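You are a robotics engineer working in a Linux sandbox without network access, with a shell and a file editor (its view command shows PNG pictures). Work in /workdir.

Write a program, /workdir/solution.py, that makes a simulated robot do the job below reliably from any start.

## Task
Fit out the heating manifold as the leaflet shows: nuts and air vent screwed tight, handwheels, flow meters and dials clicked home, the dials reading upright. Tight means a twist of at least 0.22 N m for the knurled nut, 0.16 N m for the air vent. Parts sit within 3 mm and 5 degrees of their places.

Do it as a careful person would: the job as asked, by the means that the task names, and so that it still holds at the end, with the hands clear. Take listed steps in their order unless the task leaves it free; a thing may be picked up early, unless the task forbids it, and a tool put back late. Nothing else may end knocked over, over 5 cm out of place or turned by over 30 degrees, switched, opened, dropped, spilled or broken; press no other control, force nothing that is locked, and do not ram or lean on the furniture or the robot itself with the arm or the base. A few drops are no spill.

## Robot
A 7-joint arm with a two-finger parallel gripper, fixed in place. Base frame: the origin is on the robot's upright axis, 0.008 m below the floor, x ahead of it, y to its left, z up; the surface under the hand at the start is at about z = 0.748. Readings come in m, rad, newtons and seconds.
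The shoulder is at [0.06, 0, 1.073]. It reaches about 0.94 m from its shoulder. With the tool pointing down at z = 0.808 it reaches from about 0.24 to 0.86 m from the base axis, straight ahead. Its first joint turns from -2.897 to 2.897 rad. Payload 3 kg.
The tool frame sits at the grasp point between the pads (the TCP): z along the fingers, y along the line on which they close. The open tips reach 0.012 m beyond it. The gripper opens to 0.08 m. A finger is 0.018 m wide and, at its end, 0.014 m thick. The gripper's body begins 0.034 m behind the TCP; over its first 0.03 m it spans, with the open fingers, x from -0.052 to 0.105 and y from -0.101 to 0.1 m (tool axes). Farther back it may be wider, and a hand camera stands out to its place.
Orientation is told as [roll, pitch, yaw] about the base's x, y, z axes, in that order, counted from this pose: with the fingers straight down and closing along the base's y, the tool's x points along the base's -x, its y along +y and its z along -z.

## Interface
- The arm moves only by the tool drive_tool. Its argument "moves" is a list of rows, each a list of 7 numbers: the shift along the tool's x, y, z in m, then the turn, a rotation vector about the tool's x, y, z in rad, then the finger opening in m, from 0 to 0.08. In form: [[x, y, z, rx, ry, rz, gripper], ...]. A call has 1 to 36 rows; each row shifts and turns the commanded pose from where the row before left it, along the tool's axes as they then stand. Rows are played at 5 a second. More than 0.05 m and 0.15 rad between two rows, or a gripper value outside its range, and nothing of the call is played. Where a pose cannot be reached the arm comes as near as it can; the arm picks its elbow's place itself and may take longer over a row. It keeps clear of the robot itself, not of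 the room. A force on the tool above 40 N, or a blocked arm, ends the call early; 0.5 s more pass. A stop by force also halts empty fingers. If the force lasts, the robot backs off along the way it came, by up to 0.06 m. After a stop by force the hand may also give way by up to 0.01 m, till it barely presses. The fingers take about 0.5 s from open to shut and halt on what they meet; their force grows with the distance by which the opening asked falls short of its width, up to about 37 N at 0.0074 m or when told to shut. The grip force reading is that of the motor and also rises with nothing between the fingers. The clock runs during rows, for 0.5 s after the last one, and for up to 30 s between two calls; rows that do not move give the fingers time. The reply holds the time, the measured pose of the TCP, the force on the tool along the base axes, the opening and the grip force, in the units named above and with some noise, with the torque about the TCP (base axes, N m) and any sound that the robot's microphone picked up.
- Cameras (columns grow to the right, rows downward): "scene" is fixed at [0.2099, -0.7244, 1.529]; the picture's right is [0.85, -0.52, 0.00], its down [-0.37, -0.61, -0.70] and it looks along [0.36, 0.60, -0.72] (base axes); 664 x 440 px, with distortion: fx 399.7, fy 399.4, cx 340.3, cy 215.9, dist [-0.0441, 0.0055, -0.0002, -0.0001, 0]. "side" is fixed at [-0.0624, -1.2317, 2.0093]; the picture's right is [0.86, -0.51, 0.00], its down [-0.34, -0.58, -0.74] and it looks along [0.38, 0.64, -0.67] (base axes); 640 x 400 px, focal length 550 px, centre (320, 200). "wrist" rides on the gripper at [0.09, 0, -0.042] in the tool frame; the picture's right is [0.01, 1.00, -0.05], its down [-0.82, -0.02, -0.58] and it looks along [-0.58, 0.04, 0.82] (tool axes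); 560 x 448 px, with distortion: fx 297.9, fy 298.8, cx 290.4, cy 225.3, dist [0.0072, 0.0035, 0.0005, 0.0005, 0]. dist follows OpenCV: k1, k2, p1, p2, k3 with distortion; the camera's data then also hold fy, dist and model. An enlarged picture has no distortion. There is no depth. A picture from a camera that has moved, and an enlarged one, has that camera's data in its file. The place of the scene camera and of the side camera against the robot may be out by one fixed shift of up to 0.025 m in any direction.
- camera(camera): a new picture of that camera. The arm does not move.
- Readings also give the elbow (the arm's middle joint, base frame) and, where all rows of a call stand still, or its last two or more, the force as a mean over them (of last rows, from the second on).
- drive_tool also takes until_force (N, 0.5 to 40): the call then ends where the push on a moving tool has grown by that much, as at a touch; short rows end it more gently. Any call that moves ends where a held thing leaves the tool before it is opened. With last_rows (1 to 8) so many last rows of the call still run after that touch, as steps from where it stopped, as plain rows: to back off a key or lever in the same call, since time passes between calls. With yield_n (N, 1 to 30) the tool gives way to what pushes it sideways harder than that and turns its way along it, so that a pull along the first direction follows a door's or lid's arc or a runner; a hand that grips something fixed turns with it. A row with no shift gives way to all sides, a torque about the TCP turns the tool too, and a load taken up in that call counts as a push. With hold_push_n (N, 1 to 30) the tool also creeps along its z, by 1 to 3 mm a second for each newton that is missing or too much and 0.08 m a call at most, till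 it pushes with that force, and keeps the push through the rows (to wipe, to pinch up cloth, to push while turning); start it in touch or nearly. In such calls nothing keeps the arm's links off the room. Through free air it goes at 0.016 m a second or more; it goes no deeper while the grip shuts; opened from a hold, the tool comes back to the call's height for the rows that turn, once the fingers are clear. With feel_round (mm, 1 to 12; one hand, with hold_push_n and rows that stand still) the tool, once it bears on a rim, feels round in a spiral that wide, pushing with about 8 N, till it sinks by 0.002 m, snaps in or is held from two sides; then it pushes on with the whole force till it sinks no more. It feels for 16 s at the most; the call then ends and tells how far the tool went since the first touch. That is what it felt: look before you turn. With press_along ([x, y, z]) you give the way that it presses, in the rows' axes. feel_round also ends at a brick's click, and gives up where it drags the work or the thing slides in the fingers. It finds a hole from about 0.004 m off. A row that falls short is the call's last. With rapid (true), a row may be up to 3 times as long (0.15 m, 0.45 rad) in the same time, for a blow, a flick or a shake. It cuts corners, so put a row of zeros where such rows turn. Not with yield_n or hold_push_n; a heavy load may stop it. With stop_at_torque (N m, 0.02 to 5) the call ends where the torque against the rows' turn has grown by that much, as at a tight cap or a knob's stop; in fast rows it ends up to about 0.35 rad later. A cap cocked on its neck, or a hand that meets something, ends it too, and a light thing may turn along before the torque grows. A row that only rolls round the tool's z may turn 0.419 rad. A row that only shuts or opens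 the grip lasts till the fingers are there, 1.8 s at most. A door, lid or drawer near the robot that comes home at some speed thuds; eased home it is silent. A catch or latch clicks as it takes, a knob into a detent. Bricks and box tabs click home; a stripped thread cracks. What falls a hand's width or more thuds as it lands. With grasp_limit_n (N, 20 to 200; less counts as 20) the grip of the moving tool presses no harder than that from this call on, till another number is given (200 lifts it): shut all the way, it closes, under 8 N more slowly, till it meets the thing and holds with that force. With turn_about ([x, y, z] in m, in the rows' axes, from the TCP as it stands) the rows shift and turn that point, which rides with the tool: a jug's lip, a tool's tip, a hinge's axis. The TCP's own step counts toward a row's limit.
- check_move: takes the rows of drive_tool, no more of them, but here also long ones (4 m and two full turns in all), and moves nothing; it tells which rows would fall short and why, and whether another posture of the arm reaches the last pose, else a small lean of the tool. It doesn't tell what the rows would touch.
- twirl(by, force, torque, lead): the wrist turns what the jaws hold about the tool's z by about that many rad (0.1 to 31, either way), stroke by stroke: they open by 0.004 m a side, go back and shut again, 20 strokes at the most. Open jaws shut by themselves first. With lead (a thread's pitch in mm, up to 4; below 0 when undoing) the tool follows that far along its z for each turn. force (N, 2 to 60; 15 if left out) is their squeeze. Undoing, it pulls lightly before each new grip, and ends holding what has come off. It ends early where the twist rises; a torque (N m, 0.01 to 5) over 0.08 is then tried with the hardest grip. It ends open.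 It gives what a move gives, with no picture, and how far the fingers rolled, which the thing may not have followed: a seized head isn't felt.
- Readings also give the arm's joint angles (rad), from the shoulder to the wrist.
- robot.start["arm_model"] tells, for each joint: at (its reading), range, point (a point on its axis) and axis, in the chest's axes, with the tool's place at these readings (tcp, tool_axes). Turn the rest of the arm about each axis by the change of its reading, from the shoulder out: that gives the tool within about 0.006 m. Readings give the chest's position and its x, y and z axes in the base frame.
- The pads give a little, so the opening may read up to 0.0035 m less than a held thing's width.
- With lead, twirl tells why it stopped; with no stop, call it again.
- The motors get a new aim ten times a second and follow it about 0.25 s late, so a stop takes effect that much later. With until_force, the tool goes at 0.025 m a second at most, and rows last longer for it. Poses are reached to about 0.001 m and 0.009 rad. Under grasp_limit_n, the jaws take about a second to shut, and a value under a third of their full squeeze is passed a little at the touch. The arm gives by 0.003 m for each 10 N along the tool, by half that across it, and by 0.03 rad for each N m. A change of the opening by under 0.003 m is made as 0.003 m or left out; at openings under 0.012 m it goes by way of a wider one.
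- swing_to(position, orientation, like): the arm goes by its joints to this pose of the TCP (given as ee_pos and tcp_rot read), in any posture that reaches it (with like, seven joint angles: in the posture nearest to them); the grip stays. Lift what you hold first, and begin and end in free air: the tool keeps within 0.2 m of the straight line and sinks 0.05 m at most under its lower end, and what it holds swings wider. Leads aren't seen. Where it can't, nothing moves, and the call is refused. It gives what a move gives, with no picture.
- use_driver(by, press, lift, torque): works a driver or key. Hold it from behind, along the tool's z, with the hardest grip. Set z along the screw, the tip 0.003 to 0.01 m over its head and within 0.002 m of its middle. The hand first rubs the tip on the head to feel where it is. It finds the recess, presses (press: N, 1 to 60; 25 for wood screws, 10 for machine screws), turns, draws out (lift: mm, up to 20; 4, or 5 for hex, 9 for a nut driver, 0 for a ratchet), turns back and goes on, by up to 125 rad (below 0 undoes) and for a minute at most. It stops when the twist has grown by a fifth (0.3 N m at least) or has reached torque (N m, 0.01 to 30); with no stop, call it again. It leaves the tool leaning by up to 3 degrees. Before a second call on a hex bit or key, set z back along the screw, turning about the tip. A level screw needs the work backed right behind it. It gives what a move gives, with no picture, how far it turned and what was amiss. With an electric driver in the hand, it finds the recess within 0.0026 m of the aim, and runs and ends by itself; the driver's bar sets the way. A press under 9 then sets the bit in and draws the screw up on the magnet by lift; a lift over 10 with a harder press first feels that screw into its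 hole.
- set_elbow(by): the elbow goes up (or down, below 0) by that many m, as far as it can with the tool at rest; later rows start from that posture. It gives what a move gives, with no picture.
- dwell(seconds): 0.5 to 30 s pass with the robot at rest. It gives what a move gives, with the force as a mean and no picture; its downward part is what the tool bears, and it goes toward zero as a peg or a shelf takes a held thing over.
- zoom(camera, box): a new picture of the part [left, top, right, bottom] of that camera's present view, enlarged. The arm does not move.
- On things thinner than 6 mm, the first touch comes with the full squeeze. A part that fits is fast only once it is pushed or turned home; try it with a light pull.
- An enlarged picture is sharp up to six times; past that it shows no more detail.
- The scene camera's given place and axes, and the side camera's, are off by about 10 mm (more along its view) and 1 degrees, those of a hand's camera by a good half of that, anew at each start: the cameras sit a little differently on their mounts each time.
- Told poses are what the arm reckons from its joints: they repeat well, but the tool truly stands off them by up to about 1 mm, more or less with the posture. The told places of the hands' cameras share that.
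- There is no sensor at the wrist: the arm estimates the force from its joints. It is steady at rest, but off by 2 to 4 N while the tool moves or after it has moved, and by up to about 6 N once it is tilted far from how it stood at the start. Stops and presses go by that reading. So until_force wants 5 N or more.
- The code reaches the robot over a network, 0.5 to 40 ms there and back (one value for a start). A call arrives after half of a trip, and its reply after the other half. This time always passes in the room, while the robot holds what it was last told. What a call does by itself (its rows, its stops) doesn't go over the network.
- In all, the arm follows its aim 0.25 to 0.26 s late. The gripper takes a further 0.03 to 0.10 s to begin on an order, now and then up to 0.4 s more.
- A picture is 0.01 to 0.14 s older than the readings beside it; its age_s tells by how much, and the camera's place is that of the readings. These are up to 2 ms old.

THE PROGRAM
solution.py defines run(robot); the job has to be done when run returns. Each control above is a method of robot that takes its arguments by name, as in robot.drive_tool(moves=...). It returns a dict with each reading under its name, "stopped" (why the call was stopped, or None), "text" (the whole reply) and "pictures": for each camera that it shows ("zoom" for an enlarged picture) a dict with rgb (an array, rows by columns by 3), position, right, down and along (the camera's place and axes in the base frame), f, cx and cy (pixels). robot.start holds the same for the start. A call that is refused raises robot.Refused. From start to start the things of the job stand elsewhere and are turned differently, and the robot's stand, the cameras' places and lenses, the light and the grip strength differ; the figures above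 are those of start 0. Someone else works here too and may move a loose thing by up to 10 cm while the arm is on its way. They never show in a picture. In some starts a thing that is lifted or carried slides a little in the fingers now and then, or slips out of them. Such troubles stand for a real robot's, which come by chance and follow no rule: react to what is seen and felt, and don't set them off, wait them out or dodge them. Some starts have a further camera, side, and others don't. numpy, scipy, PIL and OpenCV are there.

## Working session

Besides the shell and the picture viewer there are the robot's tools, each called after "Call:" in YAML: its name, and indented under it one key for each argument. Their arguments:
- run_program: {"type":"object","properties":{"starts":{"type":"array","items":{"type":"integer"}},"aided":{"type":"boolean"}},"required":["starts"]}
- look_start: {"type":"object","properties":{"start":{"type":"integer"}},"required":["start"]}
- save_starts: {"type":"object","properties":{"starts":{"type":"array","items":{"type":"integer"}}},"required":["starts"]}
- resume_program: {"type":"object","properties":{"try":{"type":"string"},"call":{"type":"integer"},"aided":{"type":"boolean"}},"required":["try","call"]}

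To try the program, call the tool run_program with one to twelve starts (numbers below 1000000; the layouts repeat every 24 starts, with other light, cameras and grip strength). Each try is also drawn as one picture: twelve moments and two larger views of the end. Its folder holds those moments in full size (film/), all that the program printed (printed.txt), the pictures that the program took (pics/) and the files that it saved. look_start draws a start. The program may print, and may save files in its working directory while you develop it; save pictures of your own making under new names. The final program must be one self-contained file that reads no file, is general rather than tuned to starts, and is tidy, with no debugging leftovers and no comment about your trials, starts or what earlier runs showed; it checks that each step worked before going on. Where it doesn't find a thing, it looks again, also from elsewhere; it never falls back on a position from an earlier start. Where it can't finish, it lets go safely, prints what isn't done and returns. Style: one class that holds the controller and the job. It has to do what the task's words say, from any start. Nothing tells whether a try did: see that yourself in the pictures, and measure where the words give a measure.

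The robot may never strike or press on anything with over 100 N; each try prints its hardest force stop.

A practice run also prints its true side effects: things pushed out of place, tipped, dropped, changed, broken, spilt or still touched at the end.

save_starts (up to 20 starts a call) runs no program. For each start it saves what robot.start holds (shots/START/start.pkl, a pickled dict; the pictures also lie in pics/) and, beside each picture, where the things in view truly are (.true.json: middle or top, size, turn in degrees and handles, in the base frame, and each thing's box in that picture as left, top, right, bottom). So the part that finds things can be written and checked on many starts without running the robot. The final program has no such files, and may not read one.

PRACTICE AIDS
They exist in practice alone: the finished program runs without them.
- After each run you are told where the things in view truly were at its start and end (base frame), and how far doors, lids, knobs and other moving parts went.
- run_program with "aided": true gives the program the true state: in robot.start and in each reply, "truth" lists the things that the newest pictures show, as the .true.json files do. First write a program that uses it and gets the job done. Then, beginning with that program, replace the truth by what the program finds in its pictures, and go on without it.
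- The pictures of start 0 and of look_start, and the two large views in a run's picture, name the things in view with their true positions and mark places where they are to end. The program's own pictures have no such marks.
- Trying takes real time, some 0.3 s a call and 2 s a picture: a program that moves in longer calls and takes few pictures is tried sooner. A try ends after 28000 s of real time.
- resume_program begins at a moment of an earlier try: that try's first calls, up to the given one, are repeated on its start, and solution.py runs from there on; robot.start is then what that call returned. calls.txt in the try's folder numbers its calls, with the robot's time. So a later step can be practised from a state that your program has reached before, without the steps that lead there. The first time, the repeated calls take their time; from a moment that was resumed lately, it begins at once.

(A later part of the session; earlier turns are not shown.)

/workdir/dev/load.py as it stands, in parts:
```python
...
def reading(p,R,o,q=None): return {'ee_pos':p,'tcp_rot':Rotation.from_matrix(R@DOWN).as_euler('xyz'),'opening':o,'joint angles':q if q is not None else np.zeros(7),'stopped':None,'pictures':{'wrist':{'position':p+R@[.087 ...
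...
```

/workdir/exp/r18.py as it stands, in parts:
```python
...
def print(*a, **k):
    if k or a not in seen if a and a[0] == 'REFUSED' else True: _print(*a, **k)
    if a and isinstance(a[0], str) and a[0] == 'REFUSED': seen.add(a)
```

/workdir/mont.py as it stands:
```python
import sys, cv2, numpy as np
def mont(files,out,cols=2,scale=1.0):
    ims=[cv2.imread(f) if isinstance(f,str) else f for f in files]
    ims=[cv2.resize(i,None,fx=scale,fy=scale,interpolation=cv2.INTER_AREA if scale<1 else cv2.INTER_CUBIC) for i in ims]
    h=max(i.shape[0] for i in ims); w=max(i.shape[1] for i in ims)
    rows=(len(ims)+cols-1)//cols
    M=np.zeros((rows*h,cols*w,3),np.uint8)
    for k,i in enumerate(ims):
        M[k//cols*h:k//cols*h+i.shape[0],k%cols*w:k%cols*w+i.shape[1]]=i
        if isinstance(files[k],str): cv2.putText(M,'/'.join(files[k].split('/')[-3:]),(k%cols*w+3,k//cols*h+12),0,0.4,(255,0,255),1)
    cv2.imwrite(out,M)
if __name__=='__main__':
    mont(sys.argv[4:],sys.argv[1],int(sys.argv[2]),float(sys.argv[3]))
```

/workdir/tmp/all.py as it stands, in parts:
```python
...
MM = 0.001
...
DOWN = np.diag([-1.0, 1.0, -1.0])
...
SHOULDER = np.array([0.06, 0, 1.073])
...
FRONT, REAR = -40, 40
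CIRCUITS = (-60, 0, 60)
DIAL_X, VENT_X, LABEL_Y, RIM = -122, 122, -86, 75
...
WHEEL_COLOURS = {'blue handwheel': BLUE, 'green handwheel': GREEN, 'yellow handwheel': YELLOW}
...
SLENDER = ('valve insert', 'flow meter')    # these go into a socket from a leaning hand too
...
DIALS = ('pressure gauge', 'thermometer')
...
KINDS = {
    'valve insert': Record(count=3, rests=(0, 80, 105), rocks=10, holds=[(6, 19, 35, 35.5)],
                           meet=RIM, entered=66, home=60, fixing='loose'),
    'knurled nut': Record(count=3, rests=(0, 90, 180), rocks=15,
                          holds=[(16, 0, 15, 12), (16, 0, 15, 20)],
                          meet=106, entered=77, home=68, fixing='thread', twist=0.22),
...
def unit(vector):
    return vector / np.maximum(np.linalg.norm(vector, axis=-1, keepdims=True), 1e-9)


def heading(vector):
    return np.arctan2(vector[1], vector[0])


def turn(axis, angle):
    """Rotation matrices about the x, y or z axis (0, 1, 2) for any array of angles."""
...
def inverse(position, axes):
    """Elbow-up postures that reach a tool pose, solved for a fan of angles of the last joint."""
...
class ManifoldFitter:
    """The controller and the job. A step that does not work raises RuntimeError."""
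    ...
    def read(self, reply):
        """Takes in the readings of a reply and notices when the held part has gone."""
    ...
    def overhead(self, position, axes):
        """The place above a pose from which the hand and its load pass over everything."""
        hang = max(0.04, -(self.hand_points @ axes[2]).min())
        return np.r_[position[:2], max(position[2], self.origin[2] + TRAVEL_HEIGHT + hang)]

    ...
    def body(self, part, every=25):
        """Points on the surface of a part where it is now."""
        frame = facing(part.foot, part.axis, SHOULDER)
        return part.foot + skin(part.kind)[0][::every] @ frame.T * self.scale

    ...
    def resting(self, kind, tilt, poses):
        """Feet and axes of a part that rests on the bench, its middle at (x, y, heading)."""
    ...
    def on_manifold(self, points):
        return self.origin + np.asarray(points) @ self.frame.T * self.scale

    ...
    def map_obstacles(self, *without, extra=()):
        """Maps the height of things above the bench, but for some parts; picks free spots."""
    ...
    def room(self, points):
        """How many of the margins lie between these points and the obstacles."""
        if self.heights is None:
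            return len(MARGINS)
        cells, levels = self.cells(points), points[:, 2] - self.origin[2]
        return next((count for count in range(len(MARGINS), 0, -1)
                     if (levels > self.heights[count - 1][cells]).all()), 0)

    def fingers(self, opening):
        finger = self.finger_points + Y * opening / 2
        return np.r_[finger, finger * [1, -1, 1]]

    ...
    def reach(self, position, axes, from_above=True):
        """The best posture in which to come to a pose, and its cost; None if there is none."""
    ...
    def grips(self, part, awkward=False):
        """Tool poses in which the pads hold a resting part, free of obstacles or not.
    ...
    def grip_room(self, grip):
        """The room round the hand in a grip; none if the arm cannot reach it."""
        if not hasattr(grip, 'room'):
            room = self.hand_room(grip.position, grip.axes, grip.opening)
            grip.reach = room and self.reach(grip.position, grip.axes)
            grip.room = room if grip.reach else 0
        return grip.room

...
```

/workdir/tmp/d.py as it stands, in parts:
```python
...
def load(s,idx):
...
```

```bash
cd /workdir && cat > dev/scene.py <<'E'
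exec(open('/workdir/dev/load.py').read())
import collections,copy
STEPS=[(k,(x,REAR)) for k in ('valve insert','knurled nut') for x in CIRCUITS]+[('air vent',(VENT_X,REAR))]+[(k,(x,REAR)) for k,x in zip(WHEEL_COLOURS,CIRCUITS)]+[('flow meter',(x,FRONT)) for x in CIRCUITS]+[(k,(DIAL_X,y)) for k,y in zip(DIALS,(REAR,FRONT))]
def goal_of(f,i): k,st=STEPS[i]; return Record(kind=k,foot=f.on_manifold([*st,KINDS[k].home]),axis=Z,tilt=0,short=0)
def scene(pkl,n):
    f=ManifoldFitter(Record(start=reading([.5,0,1],DOWN,.08))); f.__dict__.update(pickle.load(open(pkl,'rb')))
    for i in range(n):
        g=goal_of(f,i); f.fitted.append(g); p=next((p for p in f.parts if p.kind==g.kind),None); f.parts=[q for q in f.parts if q is not p]
    return f,goal_of(f,n)
def lay(f,kind,tilt,pose):
    pose=np.array(pose,float); (foot,),(axis,)=f.resting(kind,tilt,pose[None]); return Record(kind=kind,tilt=tilt,pose=pose,foot=foot,axis=axis)
def save(f,path): pickle.dump({k:v for k,v in f.__dict__.items() if k not in ('robot','heights','finger_points','hand_points')},open(path,'wb'))
E
cat > dev/t_126.py <<'E'
exec(open('/workdir/dev/scene.py').read())
f,g=scene('runs/047_start127/end.pkl',14); save(f,'tmp/s127.pkl')
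f,goal=scene('runs/046_start126/end.pkl',6); save(f,'tmp/s126.pkl')
f.parts=[p for p in f.parts if p.kind!='air vent']; p=lay(f,'air vent',90,[.9,-.21,np.radians(-102)]); f.parts.append(p)
print('leaflet',np.int32(f.fixtures[-1]*1000).tolist(),f.scale,f.origin)
f.map_obstacles(p); C=collections.Counter()
for g in f.grips(p,True):
    fr=f.room(g.position+f.fingers(g.opening)@g.axes.T); hr=f.room(g.position-.003*Z+f.hand_points@g.axes.T)
    if not(fr and hr): 
        C['blocked',len(inverse(g.position,g.axes))>0]+=1; continue
    ik=len(inverse(g.position,g.axes))>0; ik2=len(inverse(f.overhead(g.position,g.axes),g.axes))>0; r=bool(f.reach(g.position,g.axes))
    short=next((d for d in range(0,100,5) if len(inverse(g.position-unit(g.position-SHOULDER)*d*MM,g.axes))),100)
    C['free',short,ik2,r]+=1
    if short<=10: print('  yaw %.0f lean %.0f'%(np.degrees(heading(g.axes[:,0])),np.degrees(np.arccos(-g.axes[2,2]))),'camup' if g.axes[2,0]>0 else 'camdown',g.level,'%.3f'%g.opening,fr,hr,short,ik2,r)
for k in sorted(C): print(k,C[k])
E
python dev/t_126.py | tail -70
```

```text
leaflet [[836, 283, 751], [863, -128, 751], [1019, -118, 1007], [993, 293, 1007], [836, 283, 749], [1025, 295, 749], [1052, -116, 749], [863, -128, 749]] 0.0009684902088935767 [0.7  0.09 0.75]
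  yaw 42 lean 26 camup 40 0.073 5 1 10 True False
  yaw 42 lean 26 camup 40 0.065 5 1 10 True False
  yaw 42 lean 26 camup 28 0.073 5 1 5 True False
  yaw 42 lean 26 camup 28 0.065 5 1 5 True False
('blocked', False) 4762
('blocked', True) 170
('free', 5, True, False) 2
('free', 10, True, False) 2
('free', 15, False, False) 5
('free', 15, True, False) 6
('free', 20, False, False) 12
('free', 20, True, False) 4
('free', 25, False, False) 12
('free', 30, False, False) 16
('free', 35, False, False) 20
('free', 40, False, False) 14
('free', 45, False, False) 31
('free', 50, False, False) 27
('free', 55, False, False) 19
('free', 60, False, False) 35
('free', 65, False, False) 26
('free', 70, False, False) 48
('free', 75, False, False) 42
('free', 80, False, False) 56
('free', 85, False, False) 34
('free', 90, False, False) 41
('free', 95, False, False) 70
('free', 100, False, False) 934
```

```bash
cd /workdir && cat > dev/t_mc.py <<'E'
exec(open('/workdir/dev/scene.py').read())
rng=np.random.default_rng(int(sys.argv[1])); bad=[]; N=collections.Counter()
for run in sorted(glob.glob('runs/'+sys.argv[2]+'_*')):
    for n in range(15):
        f,goal=scene(run+'/state0.pkl',n); src=[p for p in f.parts if p.kind==goal.kind]
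        if not src: continue
        src=src[0]; f.parts=[]; f.map_obstacles()
        for rep in range(3):
            for _ in range(100):
                tilt=rng.choice([t for t in KINDS[src.kind].rests if src.kind not in SLENDER+('air vent',) or t%180])
                d=rng.exponential(.05); xy=src.pose[:2]+d*turn(2,rng.uniform(0,7))[:2,0]
                p=lay(f,src.kind,tilt,[*xy,rng.uniform(-3.14,3.14)])
                way=np.linspace([*src.pose[:2],f.origin[2]+.003],[*xy,f.origin[2]+.003],50)
                if f.room(f.body(p)*[1,1,0]+(f.origin[2]+.003)*Z) and f.room(way): break
            res='ok' if any(f.grip_room(g)>=2 for g in f.grips(p)) else 'awk' if any(f.grip_room(g) for g in f.grips(p,True)) else 'none'
            N[res]+=1
            if res!='ok': print(res,run[5:],n,p.kind,tilt,np.int32((p.foot-f.origin)@f.frame/MM)[:2],'r %.3f d %.0f'%(np.linalg.norm(np.r_[xy,.75]-SHOULDER),d*1000),flush=True); bad.append((res,run,n,p))
print(N); pickle.dump(bad,open('tmp/bad%s.pkl'%sys.argv[2],'wb'))
E
(python dev/t_mc.py 1 024 > tmp/mc1.txt 2>&1 &); timeout 560 python dev/t_mc.py 2 044 > tmp/mc2.txt 2>&1; sleep 10; cat tmp/mc1.txt tmp/mc2.txt
```

```text
none 024_start50 0 valve insert 105 [-236  177] r 0.892 d 6
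none 024_start50 12 flow meter 99 [415 192] r 0.972 d 57
awk 024_start50 12 flow meter 99 [404 128] r 0.892 d 56
none 024_start51 1 valve insert 80 [-520  101] r 0.949 d 105
awk 024_start51 1 valve insert 80 [-445  125] r 0.928 d 13
awk 024_start51 10 flow meter 99 [114 162] r 0.864 d 1
awk 024_start51 10 flow meter 99 [ 76 172] r 0.884 d 24
none 024_start52 2 valve insert 105 [-380  164] r 0.953 d 93
none 024_start52 2 valve insert 105 [-307  188] r 0.938 d 2
none 024_start52 2 valve insert 80 [-356  263] r 0.996 d 61
awk 024_start52 10 flow meter 99 [103 165] r 0.805 d 59
awk 024_start52 12 flow meter 99 [300 228] r 0.894 d 58
none 024_start53 0 valve insert 105 [ -2 187] r 0.849 d 48
none 024_start53 6 air vent 90 [473 265] r 0.987 d 66
none 024_start53 6 air vent 90 [470 221] r 0.962 d 39
awk 024_start54 0 valve insert 80 [-247  -16] r 0.782 d 10
awk 024_start54 1 valve insert 105 [-162  125] r 0.852 d 16
none 024_start54 1 valve insert 105 [-101  107] r 0.847 d 25
none 024_start54 1 valve insert 105 [-122  114] r 0.853 d 1
none 024_start54 3 knurled nut 180 [-219  196] r 0.945 d 72
awk 024_start54 6 air vent 90 [431 106] r 0.924 d 1
none 024_start54 6 air vent 90 [349 215] r 0.959 d 86
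none 024_start54 13 pressure gauge 0 [-356  213] r 1.007 d 69
none 044_start36 2 valve insert 80 [-423  145] r 0.931 d 70
awk 044_start36 12 flow meter 99 [ 87 107] r 0.723 d 27
awk 044_start36 14 thermometer 59 [-53 120] r 0.743 d 8
awk 044_start38 1 valve insert 80 [ -87 -140] r 0.510 d 88
none 044_start39 2 valve insert 105 [-455  250] r 0.963 d 60
none 044_start40 2 valve insert 80 [-463  182] r 0.968 d 52
none 044_start40 2 valve insert 105 [-467  165] r 0.975 d 63
awk 044_start40 10 flow meter 99 [150 107] r 0.739 d 20
awk 044_start40 11 flow meter 99 [212 261] r 0.870 d 90
none 044_start41 2 valve insert 105 [-599  181] r 0.939 d 151
none 044_start43 0 valve insert 80 [-305  314] r 1.039 d 130
none 044_start43 0 valve insert 105 [-331  213] r 0.937 d 5
awk 044_start43 2 valve insert 105 [-427   81] r 0.894 d 105
awk 044_start43 10 flow meter 99 [12 94] r 0.762 d 1
awk 044_start43 10 flow meter 99 [59 93] r 0.759 d 6
awk 044_start43 10 flow meter 99 [69 87] r 0.767 d 13
none 044_start44 10 flow meter 99 [164 366] r 0.946 d 104
awk 044_start44 10 flow meter 99 [183 339] r 0.917 d 71
awk 044_start45 10 flow meter 99 [ 14 153] r 0.792 d 17
awk 044_start45 14 thermometer 90 [-89 130] r 0.769 d 30
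none 044_start46 1 valve insert 80 [-254  245] r 0.936 d 20
awk 044_start46 1 valve insert 105 [-244  246] r 0.914 d 4
none 044_start47 0 valve insert 105 [-167  116] r 0.752 d 28
awk 044_start47 14 thermometer 90 [201 282] r 0.926 d 7
none 044_start47 14 thermometer 90 [215 289] r 0.948 d 29
Counter({'ok': 515, 'awk': 14, 'none': 11})
```

```bash
cd /workdir && ls && ls src dev tmp | head -120 && wc -l src/*
```

```text
cal0.py
dev
exp
lm.py
mont.py
pics
prof.py
runs
shots
solution.py
src
start0
tmp
truth.py
vt.py
dev:
build.py
ed.py
load.py
scene.py
t_126.py
t_alt.py
t_bezel.py
t_block.py
t_cal.py
t_cal2.py
t_close.py
t_crop.py
t_dial.py
t_dials.py
t_feas.py
t_guess.py
t_hand.py
t_hard.py
t_insp.py
t_leaf.py
t_mc.py
t_meter.py
t_nut.py
t_open.py
t_plan.py
t_prof.py
t_rest.py
t_slide.py
t_spot.py
t_spot2.py
t_station.py
t_stock.py
t_strip.py
t_survey.py
t_vent.py
t_why.py
t_why2.py
tr.sh
wrap.py

src:
a_head.py
b_arm.py
c_see.py
d_plan.py
e_job.py

tmp:
a.png
all.py
b.png
bad024.pkl
bad044.pkl
cal.pkl
cal0.pkl
cal2.pkl
col.npy
d.py
e.py
e1.py
e2.py
e3.py
final_v6.py
m1.txt
mc1.txt
mc2.txt
o1
o1.txt
o2
o2.txt
p1.py
s0.png
s126.pkl
s127.pkl
s6.png
src_v1
src_v2
src_v3
src_v4
src_v5
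src_v6
t1.py
t2.py
t3.py
t4.py
t5.py
t6.py
t7.py
t8.py
t9.py
world0.pkl
world1.pkl
world10.pkl
world11.pkl
world2.pkl
world3.pkl
world4.pkl
world5.pkl
world6.pkl
world7.pkl
world8.pkl
world9.pkl
  358 src/a_head.py
  140 src/b_arm.py
  448 src/c_see.py
  264 src/d_plan.py
  241 src/e_job.py
 1451 total
```

```bash
cd /workdir && cat src/a_head* src/b_arm*
```

```text
"""Fits out the heating manifold with a seven-joint arm, its gripper and its wrist camera.

The manifold serves as the target against which the wrist camera is calibrated. Loose parts are
found by matching their shapes to colours and edges, and grips are planned over a height map of
the bench. A part that cannot be taken the right way round is set down and taken again.

Shapes are given in millimetres at nominal size; places are in metres in the base frame.
"""
import contextlib
import functools
import itertools
from types import SimpleNamespace as Record

import cv2
import numpy as np
from scipy.optimize import least_squares
from scipy.spatial.transform import Rotation

MM = 0.001
X, Y, Z = np.eye(3)
DOWN = np.diag([-1.0, 1.0, -1.0])

# The arm: joint ranges and the links from shoulder to elbow, wrist and tool.
JOINT_RANGE = np.array([[-2.86, 2.86], [-1.72, 1.72], [-2.86, 2.86], [0.11, 3.03],
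                        [-2.86, 2.86], [-0.57, 3.12], [-3.64, 2.07]])
SHOULDER = np.array([0.06, 0, 1.073])
UPPER_ARM = np.array([0.0825, 0, 0.316])
FOREARM = np.array([-0.0825, 0, 0.384])
WRIST_TO_TOOL = np.array([-0.088, 0, 0.207])
FINGERTIP = 0.012
WIDE_OPEN = 0.08
ROUGH_BENCH = 0.748     # the bench's height to a centimetre; the camera finds it exactly

# Boxes are (x0, x1, y0, y1, z0, z1). A finger's y counts outward from its pad.
FINGER = [(-9, 9, 0, 14, -6, 12), (-10, 10, 2, 21, -14, -6), (-10, 10, 4, 26, -34, -14)]
HAND = [(-19, 19, -101, 101, -60, -34), (-25, 25, -104, 104, -85, -60),
        (-32, 32, -104, 104, -126, -85), (-52, -30, -16, 16, -83, -47),
        (76, 96, -15, 15, -70, -41), (96, 110, -15, 15, -70, -52), (30, 80, -8, 8, -95, -60),
        (-45, 45, -50, 90, -200, -110)]

# The manifold: x runs along the bars, y away from the labels, z up from the bench.
FRONT, REAR = -40, 40
CIRCUITS = (-60, 0, 60)
DIAL_X, VENT_X, LABEL_Y, RIM = -122, 122, -86, 75
SOCKETS = np.array([(x, y, 0.0) for y in (REAR, FRONT) for x in (DIAL_X, *CIRCUITS)])
MANIFOLD = ([(-176, 176, -100, 76, 0, 8), (114, 130, 32, 48, 61, 71)]
            + [(x - 10, x + 10, -62, 62, 8, 31) for x in (-90, 90)]
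            + [(-166, 156, y - 15, y + 15, 31, 61) for y in (FRONT, REAR)]
            + [(x - 12, x + 12, y - 12, y + 12, 61, RIM) for x, y, _ in SOCKETS]
            + [(x - 9, x + 9, y - 33, y - 15, 37, 55) for x in CIRCUITS for y in (FRONT, REAR)])

# Materials: mean and spread of (brightness, redness, blueness), as logarithms against the bench.
BENCH, SHADOW, BRASS, STEM, WOOD, LIGHT, GREY, DARK, RED, BLUE, GREEN, YELLOW = range(12)
MATERIALS = np.float32([
    [(0.00, 0.00, 0.00), (0.12, 0.022, 0.028)], [(-0.40, -0.01, -0.02), (0.35, 0.026, 0.035)],
    [(0.20, 0.25, -0.38), (0.42, 0.09, 0.18)], [(-0.35, 0.23, -0.36), (0.60, 0.11, 0.22)],
    [(0.35, 0.27, -0.23), (0.45, 0.08, 0.13)], [(0.60, 0.13, 0.05), (0.32, 0.06, 0.08)],
    [(-0.05, 0.13, 0.03), (0.35, 0.11, 0.07)], [(-1.10, 0.11, 0.03), (0.55, 0.07, 0.08)],
    [(-0.25, 0.95, -0.16), (0.42, 0.28, 0.32)], [(-0.10, -0.32, 0.55), (0.55, 0.14, 0.16)],
    [(-0.10, -0.32, -0.37), (0.55, 0.11, 0.15)], [(0.30, 0.23, -0.65), (0.45, 0.09, 0.18)]])
WHEEL_COLOURS = {'blue handwheel': BLUE, 'green handwheel': GREEN, 'yellow handwheel': YELLOW}

# Flat faces are (corner, first side, second side, material); the first one is the best seen.
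MANIFOLD_FACES = [((-176, -100, 8), (352, 0, 0), (0, 30, 0), LIGHT),
                  ((-176, -130, 0), (352, 0, 0), (0, 25, 0), BENCH),
                  ((-144, -55, 61), (288, 0, 0), (0, 30, 0), BRASS),
                  ((-144, 25, 61), (288, 0, 0), (0, 30, 0), BRASS)]
LEAFLET_FACES = [((-210, -96, 2), (420, 0, 0), (0, 160, 261), LIGHT),
                 ((-210, -96, 0), (0, 193, 0), (420, 0, 0), LIGHT)]
BLOCK_FACES = [[((-100, -w / 2, h), (200, 0, 0), (0, w, 0), WOOD),
                ((-100, -w / 2, 0), (200, 0, 0), (0, 0, h), WOOD),
                ((-100, w / 2, 0), (0, 0, h), (200, 0, 0), WOOD),
                ((100, -w / 2, 0), (0, w, 0), (0, 0, h), WOOD),
                ((-100, -w / 2, 0), (0, 0, h), (0, w, 0), WOOD)] for w, h in ((50, 18), (18, 50))]

# Round things, from the foot up: (radius, height, material of the stretch that follows).
PROFILES = {
    'socket': [(0, 63, BRASS), (12, 63, BRASS), (12, 75.2, BRASS), (8.2, 74.5, STEM),
               (0, 74.5, STEM)],
    'valve insert': [(0, 0, BRASS), (7.8, 0, STEM), (7.8, 15, BRASS), (10.5, 15, BRASS),
                     (10.5, 19, BRASS), (6, 19, LIGHT), (6, 34.5, LIGHT), (3, 34.5, LIGHT),
                     (3, 45, LIGHT), (0, 45, LIGHT)],
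    'knurled nut': [(0, 11.5, DARK), (6.6, 11.5, GREY), (12.3, 0, LIGHT), (15.9, 0, GREY),
                    (15.9, 14.4, LIGHT), (6.6, 14.4, DARK), (0, 14.4, DARK)],
    'air vent': [(0, 0, STEM), (9, 0, BRASS), (11.7, 0, BRASS), (11.7, 12.5, BRASS),
                 (16, 15.5, BRASS), (16, 45, BRASS), (14, 47, BRASS), (4.5, 47, DARK),
                 (4.5, 56, DARK), (0, 56, DARK)],
    'flow meter': [(0, 0, BRASS), (7.8, 0, STEM), (7.8, 16.5, RED), (11.8, 16.5, RED),
                   (11.8, 26.7, RED), (7.5, 26.7, GREY), (7.5, 55, RED), (0, 55, RED)],
    **{name: [(0, 2, DARK), (3.3, 2, paint), (5.4, 0, paint), (17, 0, paint), (17, 19.5, paint),
              (15, 22, paint), (0, 22, paint)] for name, paint in WHEEL_COLOURS.items()},
    **{name: [(0, 0, BRASS), (7.8, 0, STEM), (7.8, 14, STEM), (11, 14, STEM), (11, 23.8, case),
              (22, 23.8, case), (22, 37, case), (19.5, 39, LIGHT), (0, 39, LIGHT)]
       for name, case in (('pressure gauge', DARK), ('thermometer', LIGHT))}}
SLENDER = ('valve insert', 'flow meter')    # these go into a socket from a leaning hand too
POLISHED = ('knurled nut',)                 # their steep faces mirror the bench
DIALS = ('pressure gauge', 'thermometer')
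NEEDLE_FROM_UP = np.radians(124.5)
FACETS = 32     # round a dial's case; gripped between two of them it would turn

# rests: tilts in degrees in which a part can lie; rocks: from how far off it settles upright.
# holds: (radius, lower end, upper end) of a band to grip, and the height of the tool on it.
# meet, entered, home: the foot's height where it meets its seat, is surely in it, and ends.
KINDS = {
    'valve insert': Record(count=3, rests=(0, 80, 105), rocks=10, holds=[(6, 19, 35, 35.5)],
                           meet=RIM, entered=66, home=60, fixing='loose'),
    'knurled nut': Record(count=3, rests=(0, 90, 180), rocks=15,
                          holds=[(16, 0, 15, 12), (16, 0, 15, 20)],
                          meet=106, entered=77, home=68, fixing='thread', twist=0.22),
    'air vent': Record(count=1, rests=(0, 90, 180), rocks=10,
                       holds=[(16, 15, 46, 40), (16, 15, 46, 28)],
                       meet=70.5, entered=68, home=60, fixing='thread', twist=0.16),
    'flow meter': Record(count=3, rests=(0, 99, 180), rocks=5,
                         holds=[(7.5, 27, 56, 44), (7.5, 27, 56, 53), (12, 16, 27, 22)],
                         meet=RIM, entered=67, home=59, fixing='click'),
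    **{name: Record(count=1, rests=(0, 90, 180), rocks=15, holds=[(17, 0, 19, 12), (17, 0, 19, 22)],
                    meet=106, entered=101, home=96, fixing='click') for name in WHEEL_COLOURS},
    **{name: Record(count=1, rests=(0, 59, 90, 180), rocks=5, holds=[(22, 22, 37, 34)],
                    meet=RIM, entered=67, home=61, fixing='click') for name in DIALS}}

# The height map: cell size, half its width, and the margins by which obstacles are grown.
CELL, MAP_REACH = 0.0015, 0.75
MARGINS = (0, 0.0015, 0.0045, 0.009, 0.018)
TRAVEL_HEIGHT = 0.155
NEAREST_LOOKOUT = 0.46  # any nearer to its base, the arm folds up to look straight down
SCREW_TWIST = 0.3
STROKE_START = -2.0     # the last joint's angle from which screwing strokes stay off its ends


def unit(vector):
    return vector / np.maximum(np.linalg.norm(vector, axis=-1, keepdims=True), 1e-9)


def heading(vector):
    return np.arctan2(vector[1], vector[0])


def turn(axis, angle):
    """Rotation matrices about the x, y or z axis (0, 1, 2) for any array of angles."""
    angle = np.asarray(angle, float)
    i, j = (axis + 1) % 3, (axis + 2) % 3
    matrix = np.zeros(angle.shape + (3, 3))
    matrix[..., axis, axis] = 1
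    matrix[..., i, i] = matrix[..., j, j] = np.cos(angle)
    matrix[..., j, i], matrix[..., i, j] = np.sin(angle), -np.sin(angle)
    return matrix


def rotation(vector):
    return Rotation.from_rotvec(vector).as_matrix()


def angle_between(axes, other):
    return np.arccos(np.clip(((axes * other).sum() - 1) / 2, -1, 1))


def rotated(points, matrices):
    return points @ np.swapaxes(matrices, -1, -2)


def box_corners(box, margin=0):
    return np.array(list(itertools.product(*(np.reshape(box, (3, 2)) + [-margin, margin]))))


def box_points(boxes, spacing):
    """Points on the surfaces of boxes."""
    points = []
    for box in boxes:
        ends = np.reshape(box, (3, 2))
        ticks = [np.linspace(a, b, int(np.ceil((b - a) / spacing)) + 1) for a, b in ends]
        for axis in range(3):
            grid = np.meshgrid(*ticks[:axis], ends[axis], *ticks[axis + 1:])
            points.append(np.stack(grid, -1).reshape(-1, 3))
    return np.unique(np.concatenate(points), axis=0)


def search(score, guess, span, count, rounds=7):
    """The best parameters within guess +- span and their score, by ever closer sampling."""
    random = np.random.default_rng(0)
    best, span = np.array([guess], float), np.array(span, float)
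    for index in range(rounds):
        size = max(count // 4, 50) if index else count
        trials = best[random.integers(len(best), size=size)]
        trials = np.r_[best, trials + random.uniform(-1, 1, trials.shape) * span]
        scores = np.concatenate([score(trials[i:i + 500]) for i in range(0, len(trials), 500)])
        best = trials[np.argsort(-scores)[:max(3, size // 60)]]
        span = span * (0.55 if index else 0.28)
    return best[0], scores.max()


def forward(joints):
    """The tool's place and axes, the elbow and the wrist for one posture or many."""
    q = np.asarray(joints, float).T
    upper = turn(2, q[0]) @ turn(1, q[1]) @ turn(2, q[2])
    fore = upper @ turn(1, q[3])
    hand = fore @ turn(2, q[4]) @ turn(1, q[5])
    elbow = SHOULDER + upper @ UPPER_ARM
    wrist = elbow + fore @ FOREARM
    return wrist + hand @ WRIST_TO_TOOL, hand @ turn(2, q[6]), elbow, wrist


def inverse(position, axes):
    """Elbow-up postures that reach a tool pose, solved for a fan of angles of the last joint."""
    reach = axes.T @ (position - SHOULDER)
    q7 = np.tile(np.radians(np.arange(0, 360, 2)) - heading(reach), 2)
    span = turn(2, q7) @ reach - WRIST_TO_TOOL
    upper, fore = np.linalg.norm(UPPER_ARM), np.linalg.norm(FOREARM)
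    with np.errstate(invalid='ignore'):
        q4 = (np.arccos(((span ** 2).sum(1) - upper ** 2 - fore ** 2) / (2 * upper * fore))
              + np.arccos(unit(UPPER_ARM) @ unit(FOREARM)))
        arm = turn(1, -q4) @ UPPER_ARM + FOREARM
        sine = -span[:, 1] / arm[:, 0]
        cosine = np.repeat([1, -1], len(q7) // 2) * np.sqrt(1 - sine ** 2)
    q5 = np.arctan2(sine, cosine)
    q6 = np.arctan2(arm[:, 0] * cosine, arm[:, 2]) - np.arctan2(span[:, 0], span[:, 2])
    q4, q5, q6, q7 = np.array([q4, q5, q6, q7])[:, np.abs(q5) < 1.7]
    ball = axes @ turn(2, -q7) @ turn(1, -q6) @ turn(2, -q5) @ turn(1, -q4)
    postures = np.concatenate([
        np.c_[np.arctan2(sign * ball[:, 1, 2], sign * ball[:, 0, 2]),
              sign * np.arccos(np.clip(ball[:, 2, 2], -1, 1)),
              np.arctan2(sign * ball[:, 2, 1], -sign * ball[:, 2, 0]), q4, q5, q6, q7]
        for sign in (1, -1)])
    low, high = JOINT_RANGE.T
    postures = (postures - low) % (2 * np.pi) + low
    return postures[((postures > low + 0.08) & (postures < high - 0.08)).all(1)
                    & (np.abs(postures[:, 2]) < 1.1)]


def middle_of(kind):
    """The height of a round part's centre of volume above its foot."""
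    radius, height, _ = np.array(PROFILES[kind]).T
    slices = np.diff(height) * (radius[1:] + radius[:-1]) ** 2
    return slices @ (height[1:] + height[:-1]) / 2 / slices.sum()


@functools.cache
def skin(kind):
    """Points spiralling over a round part, their normals scaled by area, and their materials."""
    radius, height, material = np.array(PROFILES[kind]).T
    ends = np.r_[0, np.cumsum(np.hypot(np.diff(radius), np.diff(height)))]
    way = np.arange(0.01, ends[-1], 0.02)
    stretch, r = np.searchsorted(ends, way) - 1, np.interp(way, ends, radius)[:, None]
    outward = turn(2, np.arange(len(way)) * np.pi * (3 - 5 ** 0.5))[:, :, 0]
    normals = unit(outward * np.diff(height)[stretch, None] - Z * np.diff(radius)[stretch, None])
    points = outward * r + Z * np.interp(way, ends, height)[:, None]
    return points, normals * r * 2 * np.pi * 0.02, material[stretch].astype(int)


def visible(kind, points, eye):
    """Which points of a round part are not hidden from the eye by the part itself."""
    section = np.zeros((400, 150), np.uint8)
    cv2.fillPoly(section, [np.int32(np.array(PROFILES[kind])[:, :2] * 5 + [0, 5])], 1)
    rays = points[:, None] + unit(eye - points)[:, None] * np.arange(1.5, 50, 1.5)[:, None]
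    rows = np.clip(rays[..., 2] * 5 + 5, 0, 399).astype(int)
    columns = np.minimum(np.hypot(rays[..., 0], rays[..., 1]) * 5 + 2, 149).astype(int)
    return ~section[rows, columns].any(1)


@functools.cache
def patches(kind):
    """A round part's points, normals, materials and seen areas, every ten degrees off its axis."""
    points, normals, materials = skin(kind)
    sights = []
    for direction in turn(1, np.radians(np.arange(0, 181, 10)))[:, :, 2]:
        area = np.cumsum(np.maximum(normals @ direction, 0))
        picked = np.searchsorted(area, (np.arange(120) + 0.5) / 120 * area[-1])
        seen = visible(kind, points[picked], 300 * direction)
        sights.append((points[picked], unit(normals[picked]), materials[picked],
                       seen * area[-1] / 120))
    return [np.array(column) for column in zip(*sights)]


def facing(foot, axis, eye):
    """A round part's frame with z along its axis and x towards the eye."""
    side = unit(np.cross(axis, eye - foot))
    return np.stack(np.broadcast_arrays(np.cross(side, axis), side, axis), -1)


def project(view, points):
    local = (points - view.eye) @ (view.axes @ view.lens.T)
    return local[..., :2] / np.maximum(local[..., 2:], MM)


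def unproject(view, pixels, height):
    """Where the rays through pixels meet a level plane."""
    rays = np.insert(pixels, 2, 1, -1) @ np.linalg.inv(view.axes @ view.lens.T)
    return view.eye + rays * (height - view.eye[2]) / np.minimum(rays[..., 2:], -0.01)


def in_picture(view, points):
    pixels = project(view, points)
    return ((pixels > 5) & (pixels < np.array(view.rgb.shape[1::-1]) - 5)).all(-1)


def sample(view, image, points):
    """An image's values at a two-dimensional array of points in space."""
    return cv2.remap(image, np.float32(project(view, points)), None, cv2.INTER_LINEAR)


def odds_at(view, points, materials):
    pixels = np.clip(project(view, points) + 0.5, 0, np.array(view.rgb.shape[1::-1]) - 1)
    return view.odds[pixels[..., 1].astype(int), pixels[..., 0].astype(int), materials]


def silhouette(view, solids):
    """The pixels covered by convex solids, each given by points that span it."""
    mask = np.zeros(view.rgb.shape[:2], np.uint8)
    for points in solids:
        depth = (points - view.eye) @ view.axes[:, 2] - 0.005
        cuts = [(points[i] * depth[j] - points[j] * depth[i]) / (depth[j] - depth[i])
                for i in np.flatnonzero(depth < 0) for j in np.flatnonzero(depth > 0)]
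        if (depth > 0).any():
            pixels = project(view, np.vstack([points[depth > 0], *cuts]))
            cv2.fillConvexPoly(mask, cv2.convexHull(np.int32(pixels + 0.5)), 1)
    return mask > 0


def edge_map(rgb, blur):
    """The colour gradient's structure tensor, evened out for local contrast and grain."""
    image = cv2.GaussianBlur(np.log(np.float32(rgb) + 40), (0, 0), blur)
    dx, dy = (cv2.Scharr(image, -1, order, 1 - order, scale=1 / 32) for order in (1, 0))
    tensor = np.dstack([(dx * dx).sum(2), (dx * dy).sum(2), (dy * dy).sum(2)])
    energy = tensor[..., 0] + tensor[..., 2]
    around = cv2.GaussianBlur(energy, (0, 0), 3 * blur) + 8 * np.median(energy) + 1e-5
    return tensor / around[..., None]


def edge_match(view, points, tangents):
    """A function that tells how well slightly moved copies of these edges lie on seen ones."""
    along = unit(project(view, points + tangents * MM) - project(view, points))
    across = np.c_[along[:, 1] ** 2, -2 * along[:, 0] * along[:, 1], along[:, 0] ** 2]
    across *= in_picture(view, points)[:, None]
    count = max(across.any(1).sum(), len(points) / 4)

    def match(copies, coarse=False):
        tensor = sample(view, view.edges[coarse], copies)
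        return np.sqrt(np.maximum((tensor * across).sum(-1), 0)).sum(-1) / count
    return match


def against_bench(rgb, bench):
    """Brightness, redness and blueness of each pixel against the bench's own colour there."""
    tone = np.log(cv2.GaussianBlur(np.float32(rgb), (0, 0), 0.8) + 8)
    tone = tone @ np.float32([[1 / 3, 1, 0], [1 / 3, -1, -1], [1 / 3, 0, 1]])
    y, x = np.float32(np.indices(bench.shape)) / 300 - 1
    basis = np.dstack([x ** i * y ** j for i in range(3) for j in range(3 - i)])
    step = bench.sum() // 5000 + 1
    terms, tones = basis[bench][::step], tone[bench][::step]
    trials = tones[::len(tones) // 60 + 1]
    votes = (np.linalg.norm((tones - trials[:, None]) / [4, 1, 1], axis=2) < 0.05).sum(1)
    usual, shading = trials[votes.argmax()], np.zeros((6, 3), np.float32)
    for _ in range(4):
        alike = np.linalg.norm((tones - usual - terms @ shading) / [4, 1, 1], axis=1) < 0.07
        normal = terms[alike].T @ terms[alike] + 5 * np.eye(6, dtype=np.float32)
        shading = np.linalg.solve(normal, terms[alike].T @ (tones[alike] - usual))
    return tone - usual - basis @ shading


class ManifoldFitter:
    """The controller and the job. A step that does not work raises RuntimeError."""

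    def __init__(self, robot):
        self.robot = robot
        self.finger_points = box_points(FINGER, 4.6) * MM
        self.hand_points = box_points(HAND, 10) * MM
        self.mount = np.zeros(6)                    # error of the wrist camera's told pose
        self.origin = ROUGH_BENCH * Z               # the manifold's foot, at bench height
        self.frame, self.scale = np.eye(3), MM      # its axes; metres per nominal millimetre
        self.fixtures, self.blocks = [], []         # convex solids on the bench
        self.parts, self.fitted = [], []
        self.tried = []                             # grips that came to nothing
        self.heights, self.spots = None, []
        self.held, self.jaws, self.sounds = None, WIDE_OPEN, ''
        self.aim = np.zeros(3), DOWN                # the pose that the arm was last told to hold
        self.read(robot.start)
        wrist = robot.start['pictures']['wrist']
        self.camera = np.array([wrist['position'] - self.position, wrist['along']]) @ self.axes

    # ---- Moving the arm

    def read(self, reply):
        """Takes in the readings of a reply and notices when the held part has gone."""
        self.position = np.array(reply['ee_pos'], float)
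        self.axes = Rotation.from_euler('xyz', reply['tcp_rot']).as_matrix() @ DOWN
        self.joints = np.array(reply['joint angles'], float)
        self.opening = reply['opening']
        self.sounds += str(reply.get('heard', ''))
        # Friction keeps the tool a little off its aim; any more means that the aim was reset.
        position, axes = self.aim
        self.aim = (np.where(np.abs(position - self.position) < 0.001, position, self.position),
                    axes if angle_between(axes, self.axes) < 0.015 else self.axes)
        if self.held and self.opening < 0.003:
            kind, self.held = self.held.kind, None
            raise RuntimeError(f'the {kind} slipped out of the fingers')
        return reply

    def move(self, position, axes=None, speed=0.15, rest=2, **options):
        """Drives the tool along a straight line; tells whether it was stopped on the way."""
        start, frame = self.aim
        axes = frame if axes is None else axes
        shift, twist = (position - start) @ frame, Rotation.from_matrix(frame.T @ axes).as_rotvec()
        count = max(np.linalg.norm(shift) / (0.2 * speed), np.linalg.norm(twist) / 0.12)
        count = int(np.clip(np.ceil(count), 1, 36 - rest))
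        rows, shifted, turned = [], np.zeros(3), np.zeros(3)
        for share in np.arange(1, count + 1) / count:
            # Rows are played to four decimals, so each makes up for the rounding before it.
            step = np.round(rotation(turned).T @ (shift * share - shifted), 4)
            spin = np.round(twist * share - turned, 4)
            shifted, turned = shifted + rotation(turned) @ step, turned + spin
            rows.append([*step.tolist(), *spin.tolist(), self.jaws])
        rows += [[0] * 6 + [self.jaws]] * rest
        self.aim = position, axes
        return bool(self.read(self.robot.drive_tool(moves=rows, **options))['stopped'])

    def go(self, position, axes=None, speed=0.15, within=0.003):
        """Moves through free air and corrects until the tool reads as being there."""
        for _ in range(3):
            if self.move(position, axes, speed):
                raise RuntimeError('the arm was stopped on its way')
            if np.linalg.norm(position - self.position) < within:
                return
        if np.linalg.norm(position - self.position) > within + 0.003:
            raise RuntimeError('the arm fell short of a pose')

    def feel_down(self, position, force=8, speed=0.012):
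        """Moves gently until something is touched; tells whether it was."""
        return self.move(position, speed=speed, rest=0, until_force=force)

    def feel_round(self):
        self.read(self.robot.drive_tool(moves=[[0] * 6 + [self.jaws]] * 5, hold_push_n=8,
                                        feel_round=5, press_along=(-self.axes[2]).tolist()))

    def set_jaws(self, opening):
        self.jaws = float(np.clip(opening, 0, WIDE_OPEN))
        return self.read(self.robot.drive_tool(moves=[[0] * 6 + [self.jaws]] * 2))

    def overhead(self, position, axes):
        """The place above a pose from which the hand and its load pass over everything."""
        hang = max(0.04, -(self.hand_points @ axes[2]).min())
        return np.r_[position[:2], max(position[2], self.origin[2] + TRAVEL_HEIGHT + hang)]

    def rise(self):
        target = self.overhead(self.position, self.axes)
        if target[2] > self.position[2] + 0.005:
            self.go(target, speed=0.12, within=0.02)

    def swing(self, posture):
        if not self.try_swing(posture):
            raise RuntimeError('the arm found no free way')

    def try_swing(self, posture):
        """Goes to a posture by the joints, by a higher or nearer way if the direct one is tight."""
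        for least, detour in itertools.product((5, 4, 3), range(6)):
            start, middle = self.joints, (self.joints + posture) / 2
            lift = np.array([0, -0.3, 0, 0, 0, 0, 0])
            near = np.array([heading(forward(middle)[3]), -0.1, 0, 2.2, 0, 0.9, middle[6]])
            detours = [[], [middle + lift / 2], [middle + lift], [near],
                       [start + lift, posture + lift], [start + lift, near, posture + lift]]
            stops = detours[detour] + [posture]
            if min(map(self.swing_room, [start] + stops, stops)) >= least:
                with contextlib.suppress(self.robot.Refused):
                    for joints in stops:
                        self.swing_straight(joints)
                    return True
        return False

    def swing_straight(self, posture):
        """Turns all joints evenly to a posture, in legs over which the tool's path bends little."""
        for count in range(1, 7):
            stops = np.linspace(self.joints, posture, count + 1)
            paths = [forward(np.linspace(*leg, 20))[0] for leg in itertools.pairwise(stops)]
            if all(np.linalg.norm(path - np.linspace(path[0], path[-1], 20), axis=1).max() < 0.15
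                   and path[:, 2].min() > path[[0, -1], 2].min() - 0.03 for path in paths):
                break
        for joints in stops[1:]:
            position, axes = forward(joints)[:2]
            angles = Rotation.from_matrix(axes @ DOWN).as_euler('xyz')
            reply = self.robot.swing_to(position=position.tolist(), orientation=angles.tolist(),
                                        like=joints.tolist())
            self.aim = position, axes
            if self.read(reply)['stopped']:
                raise RuntimeError('the arm was stopped in a swing')

    def swing_room(self, start, end):
        """The least room round the hand and its load between two postures."""
        places, axes = forward(np.linspace(start, end, 40))[:2]
        points = np.r_[self.hand_points, box_points([(-40, 40, -55, 55, 0, 45)], 20) * MM]
        return self.room((rotated(points, axes) + places[:, None]).reshape(-1, 3))

    def hover(self, position, yaw, pitch=0.0):
        """Swings to a pose in free air, as near to the place and the yaw as the arm can."""
        for share, change in itertools.product((1, 0.9, 0.8), (0, 0.3, -0.3, 0.7, -0.7, 1.3, -1.3)):
            axes = turn(2, yaw + change) @ turn(1, pitch) @ DOWN
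            reach = self.reach(position * [share, share, 1], axes, from_above=False)
            if (reach and self.swing_room(reach.posture, reach.posture) == len(MARGINS)
                    and self.try_swing(reach.posture)):
                break
```

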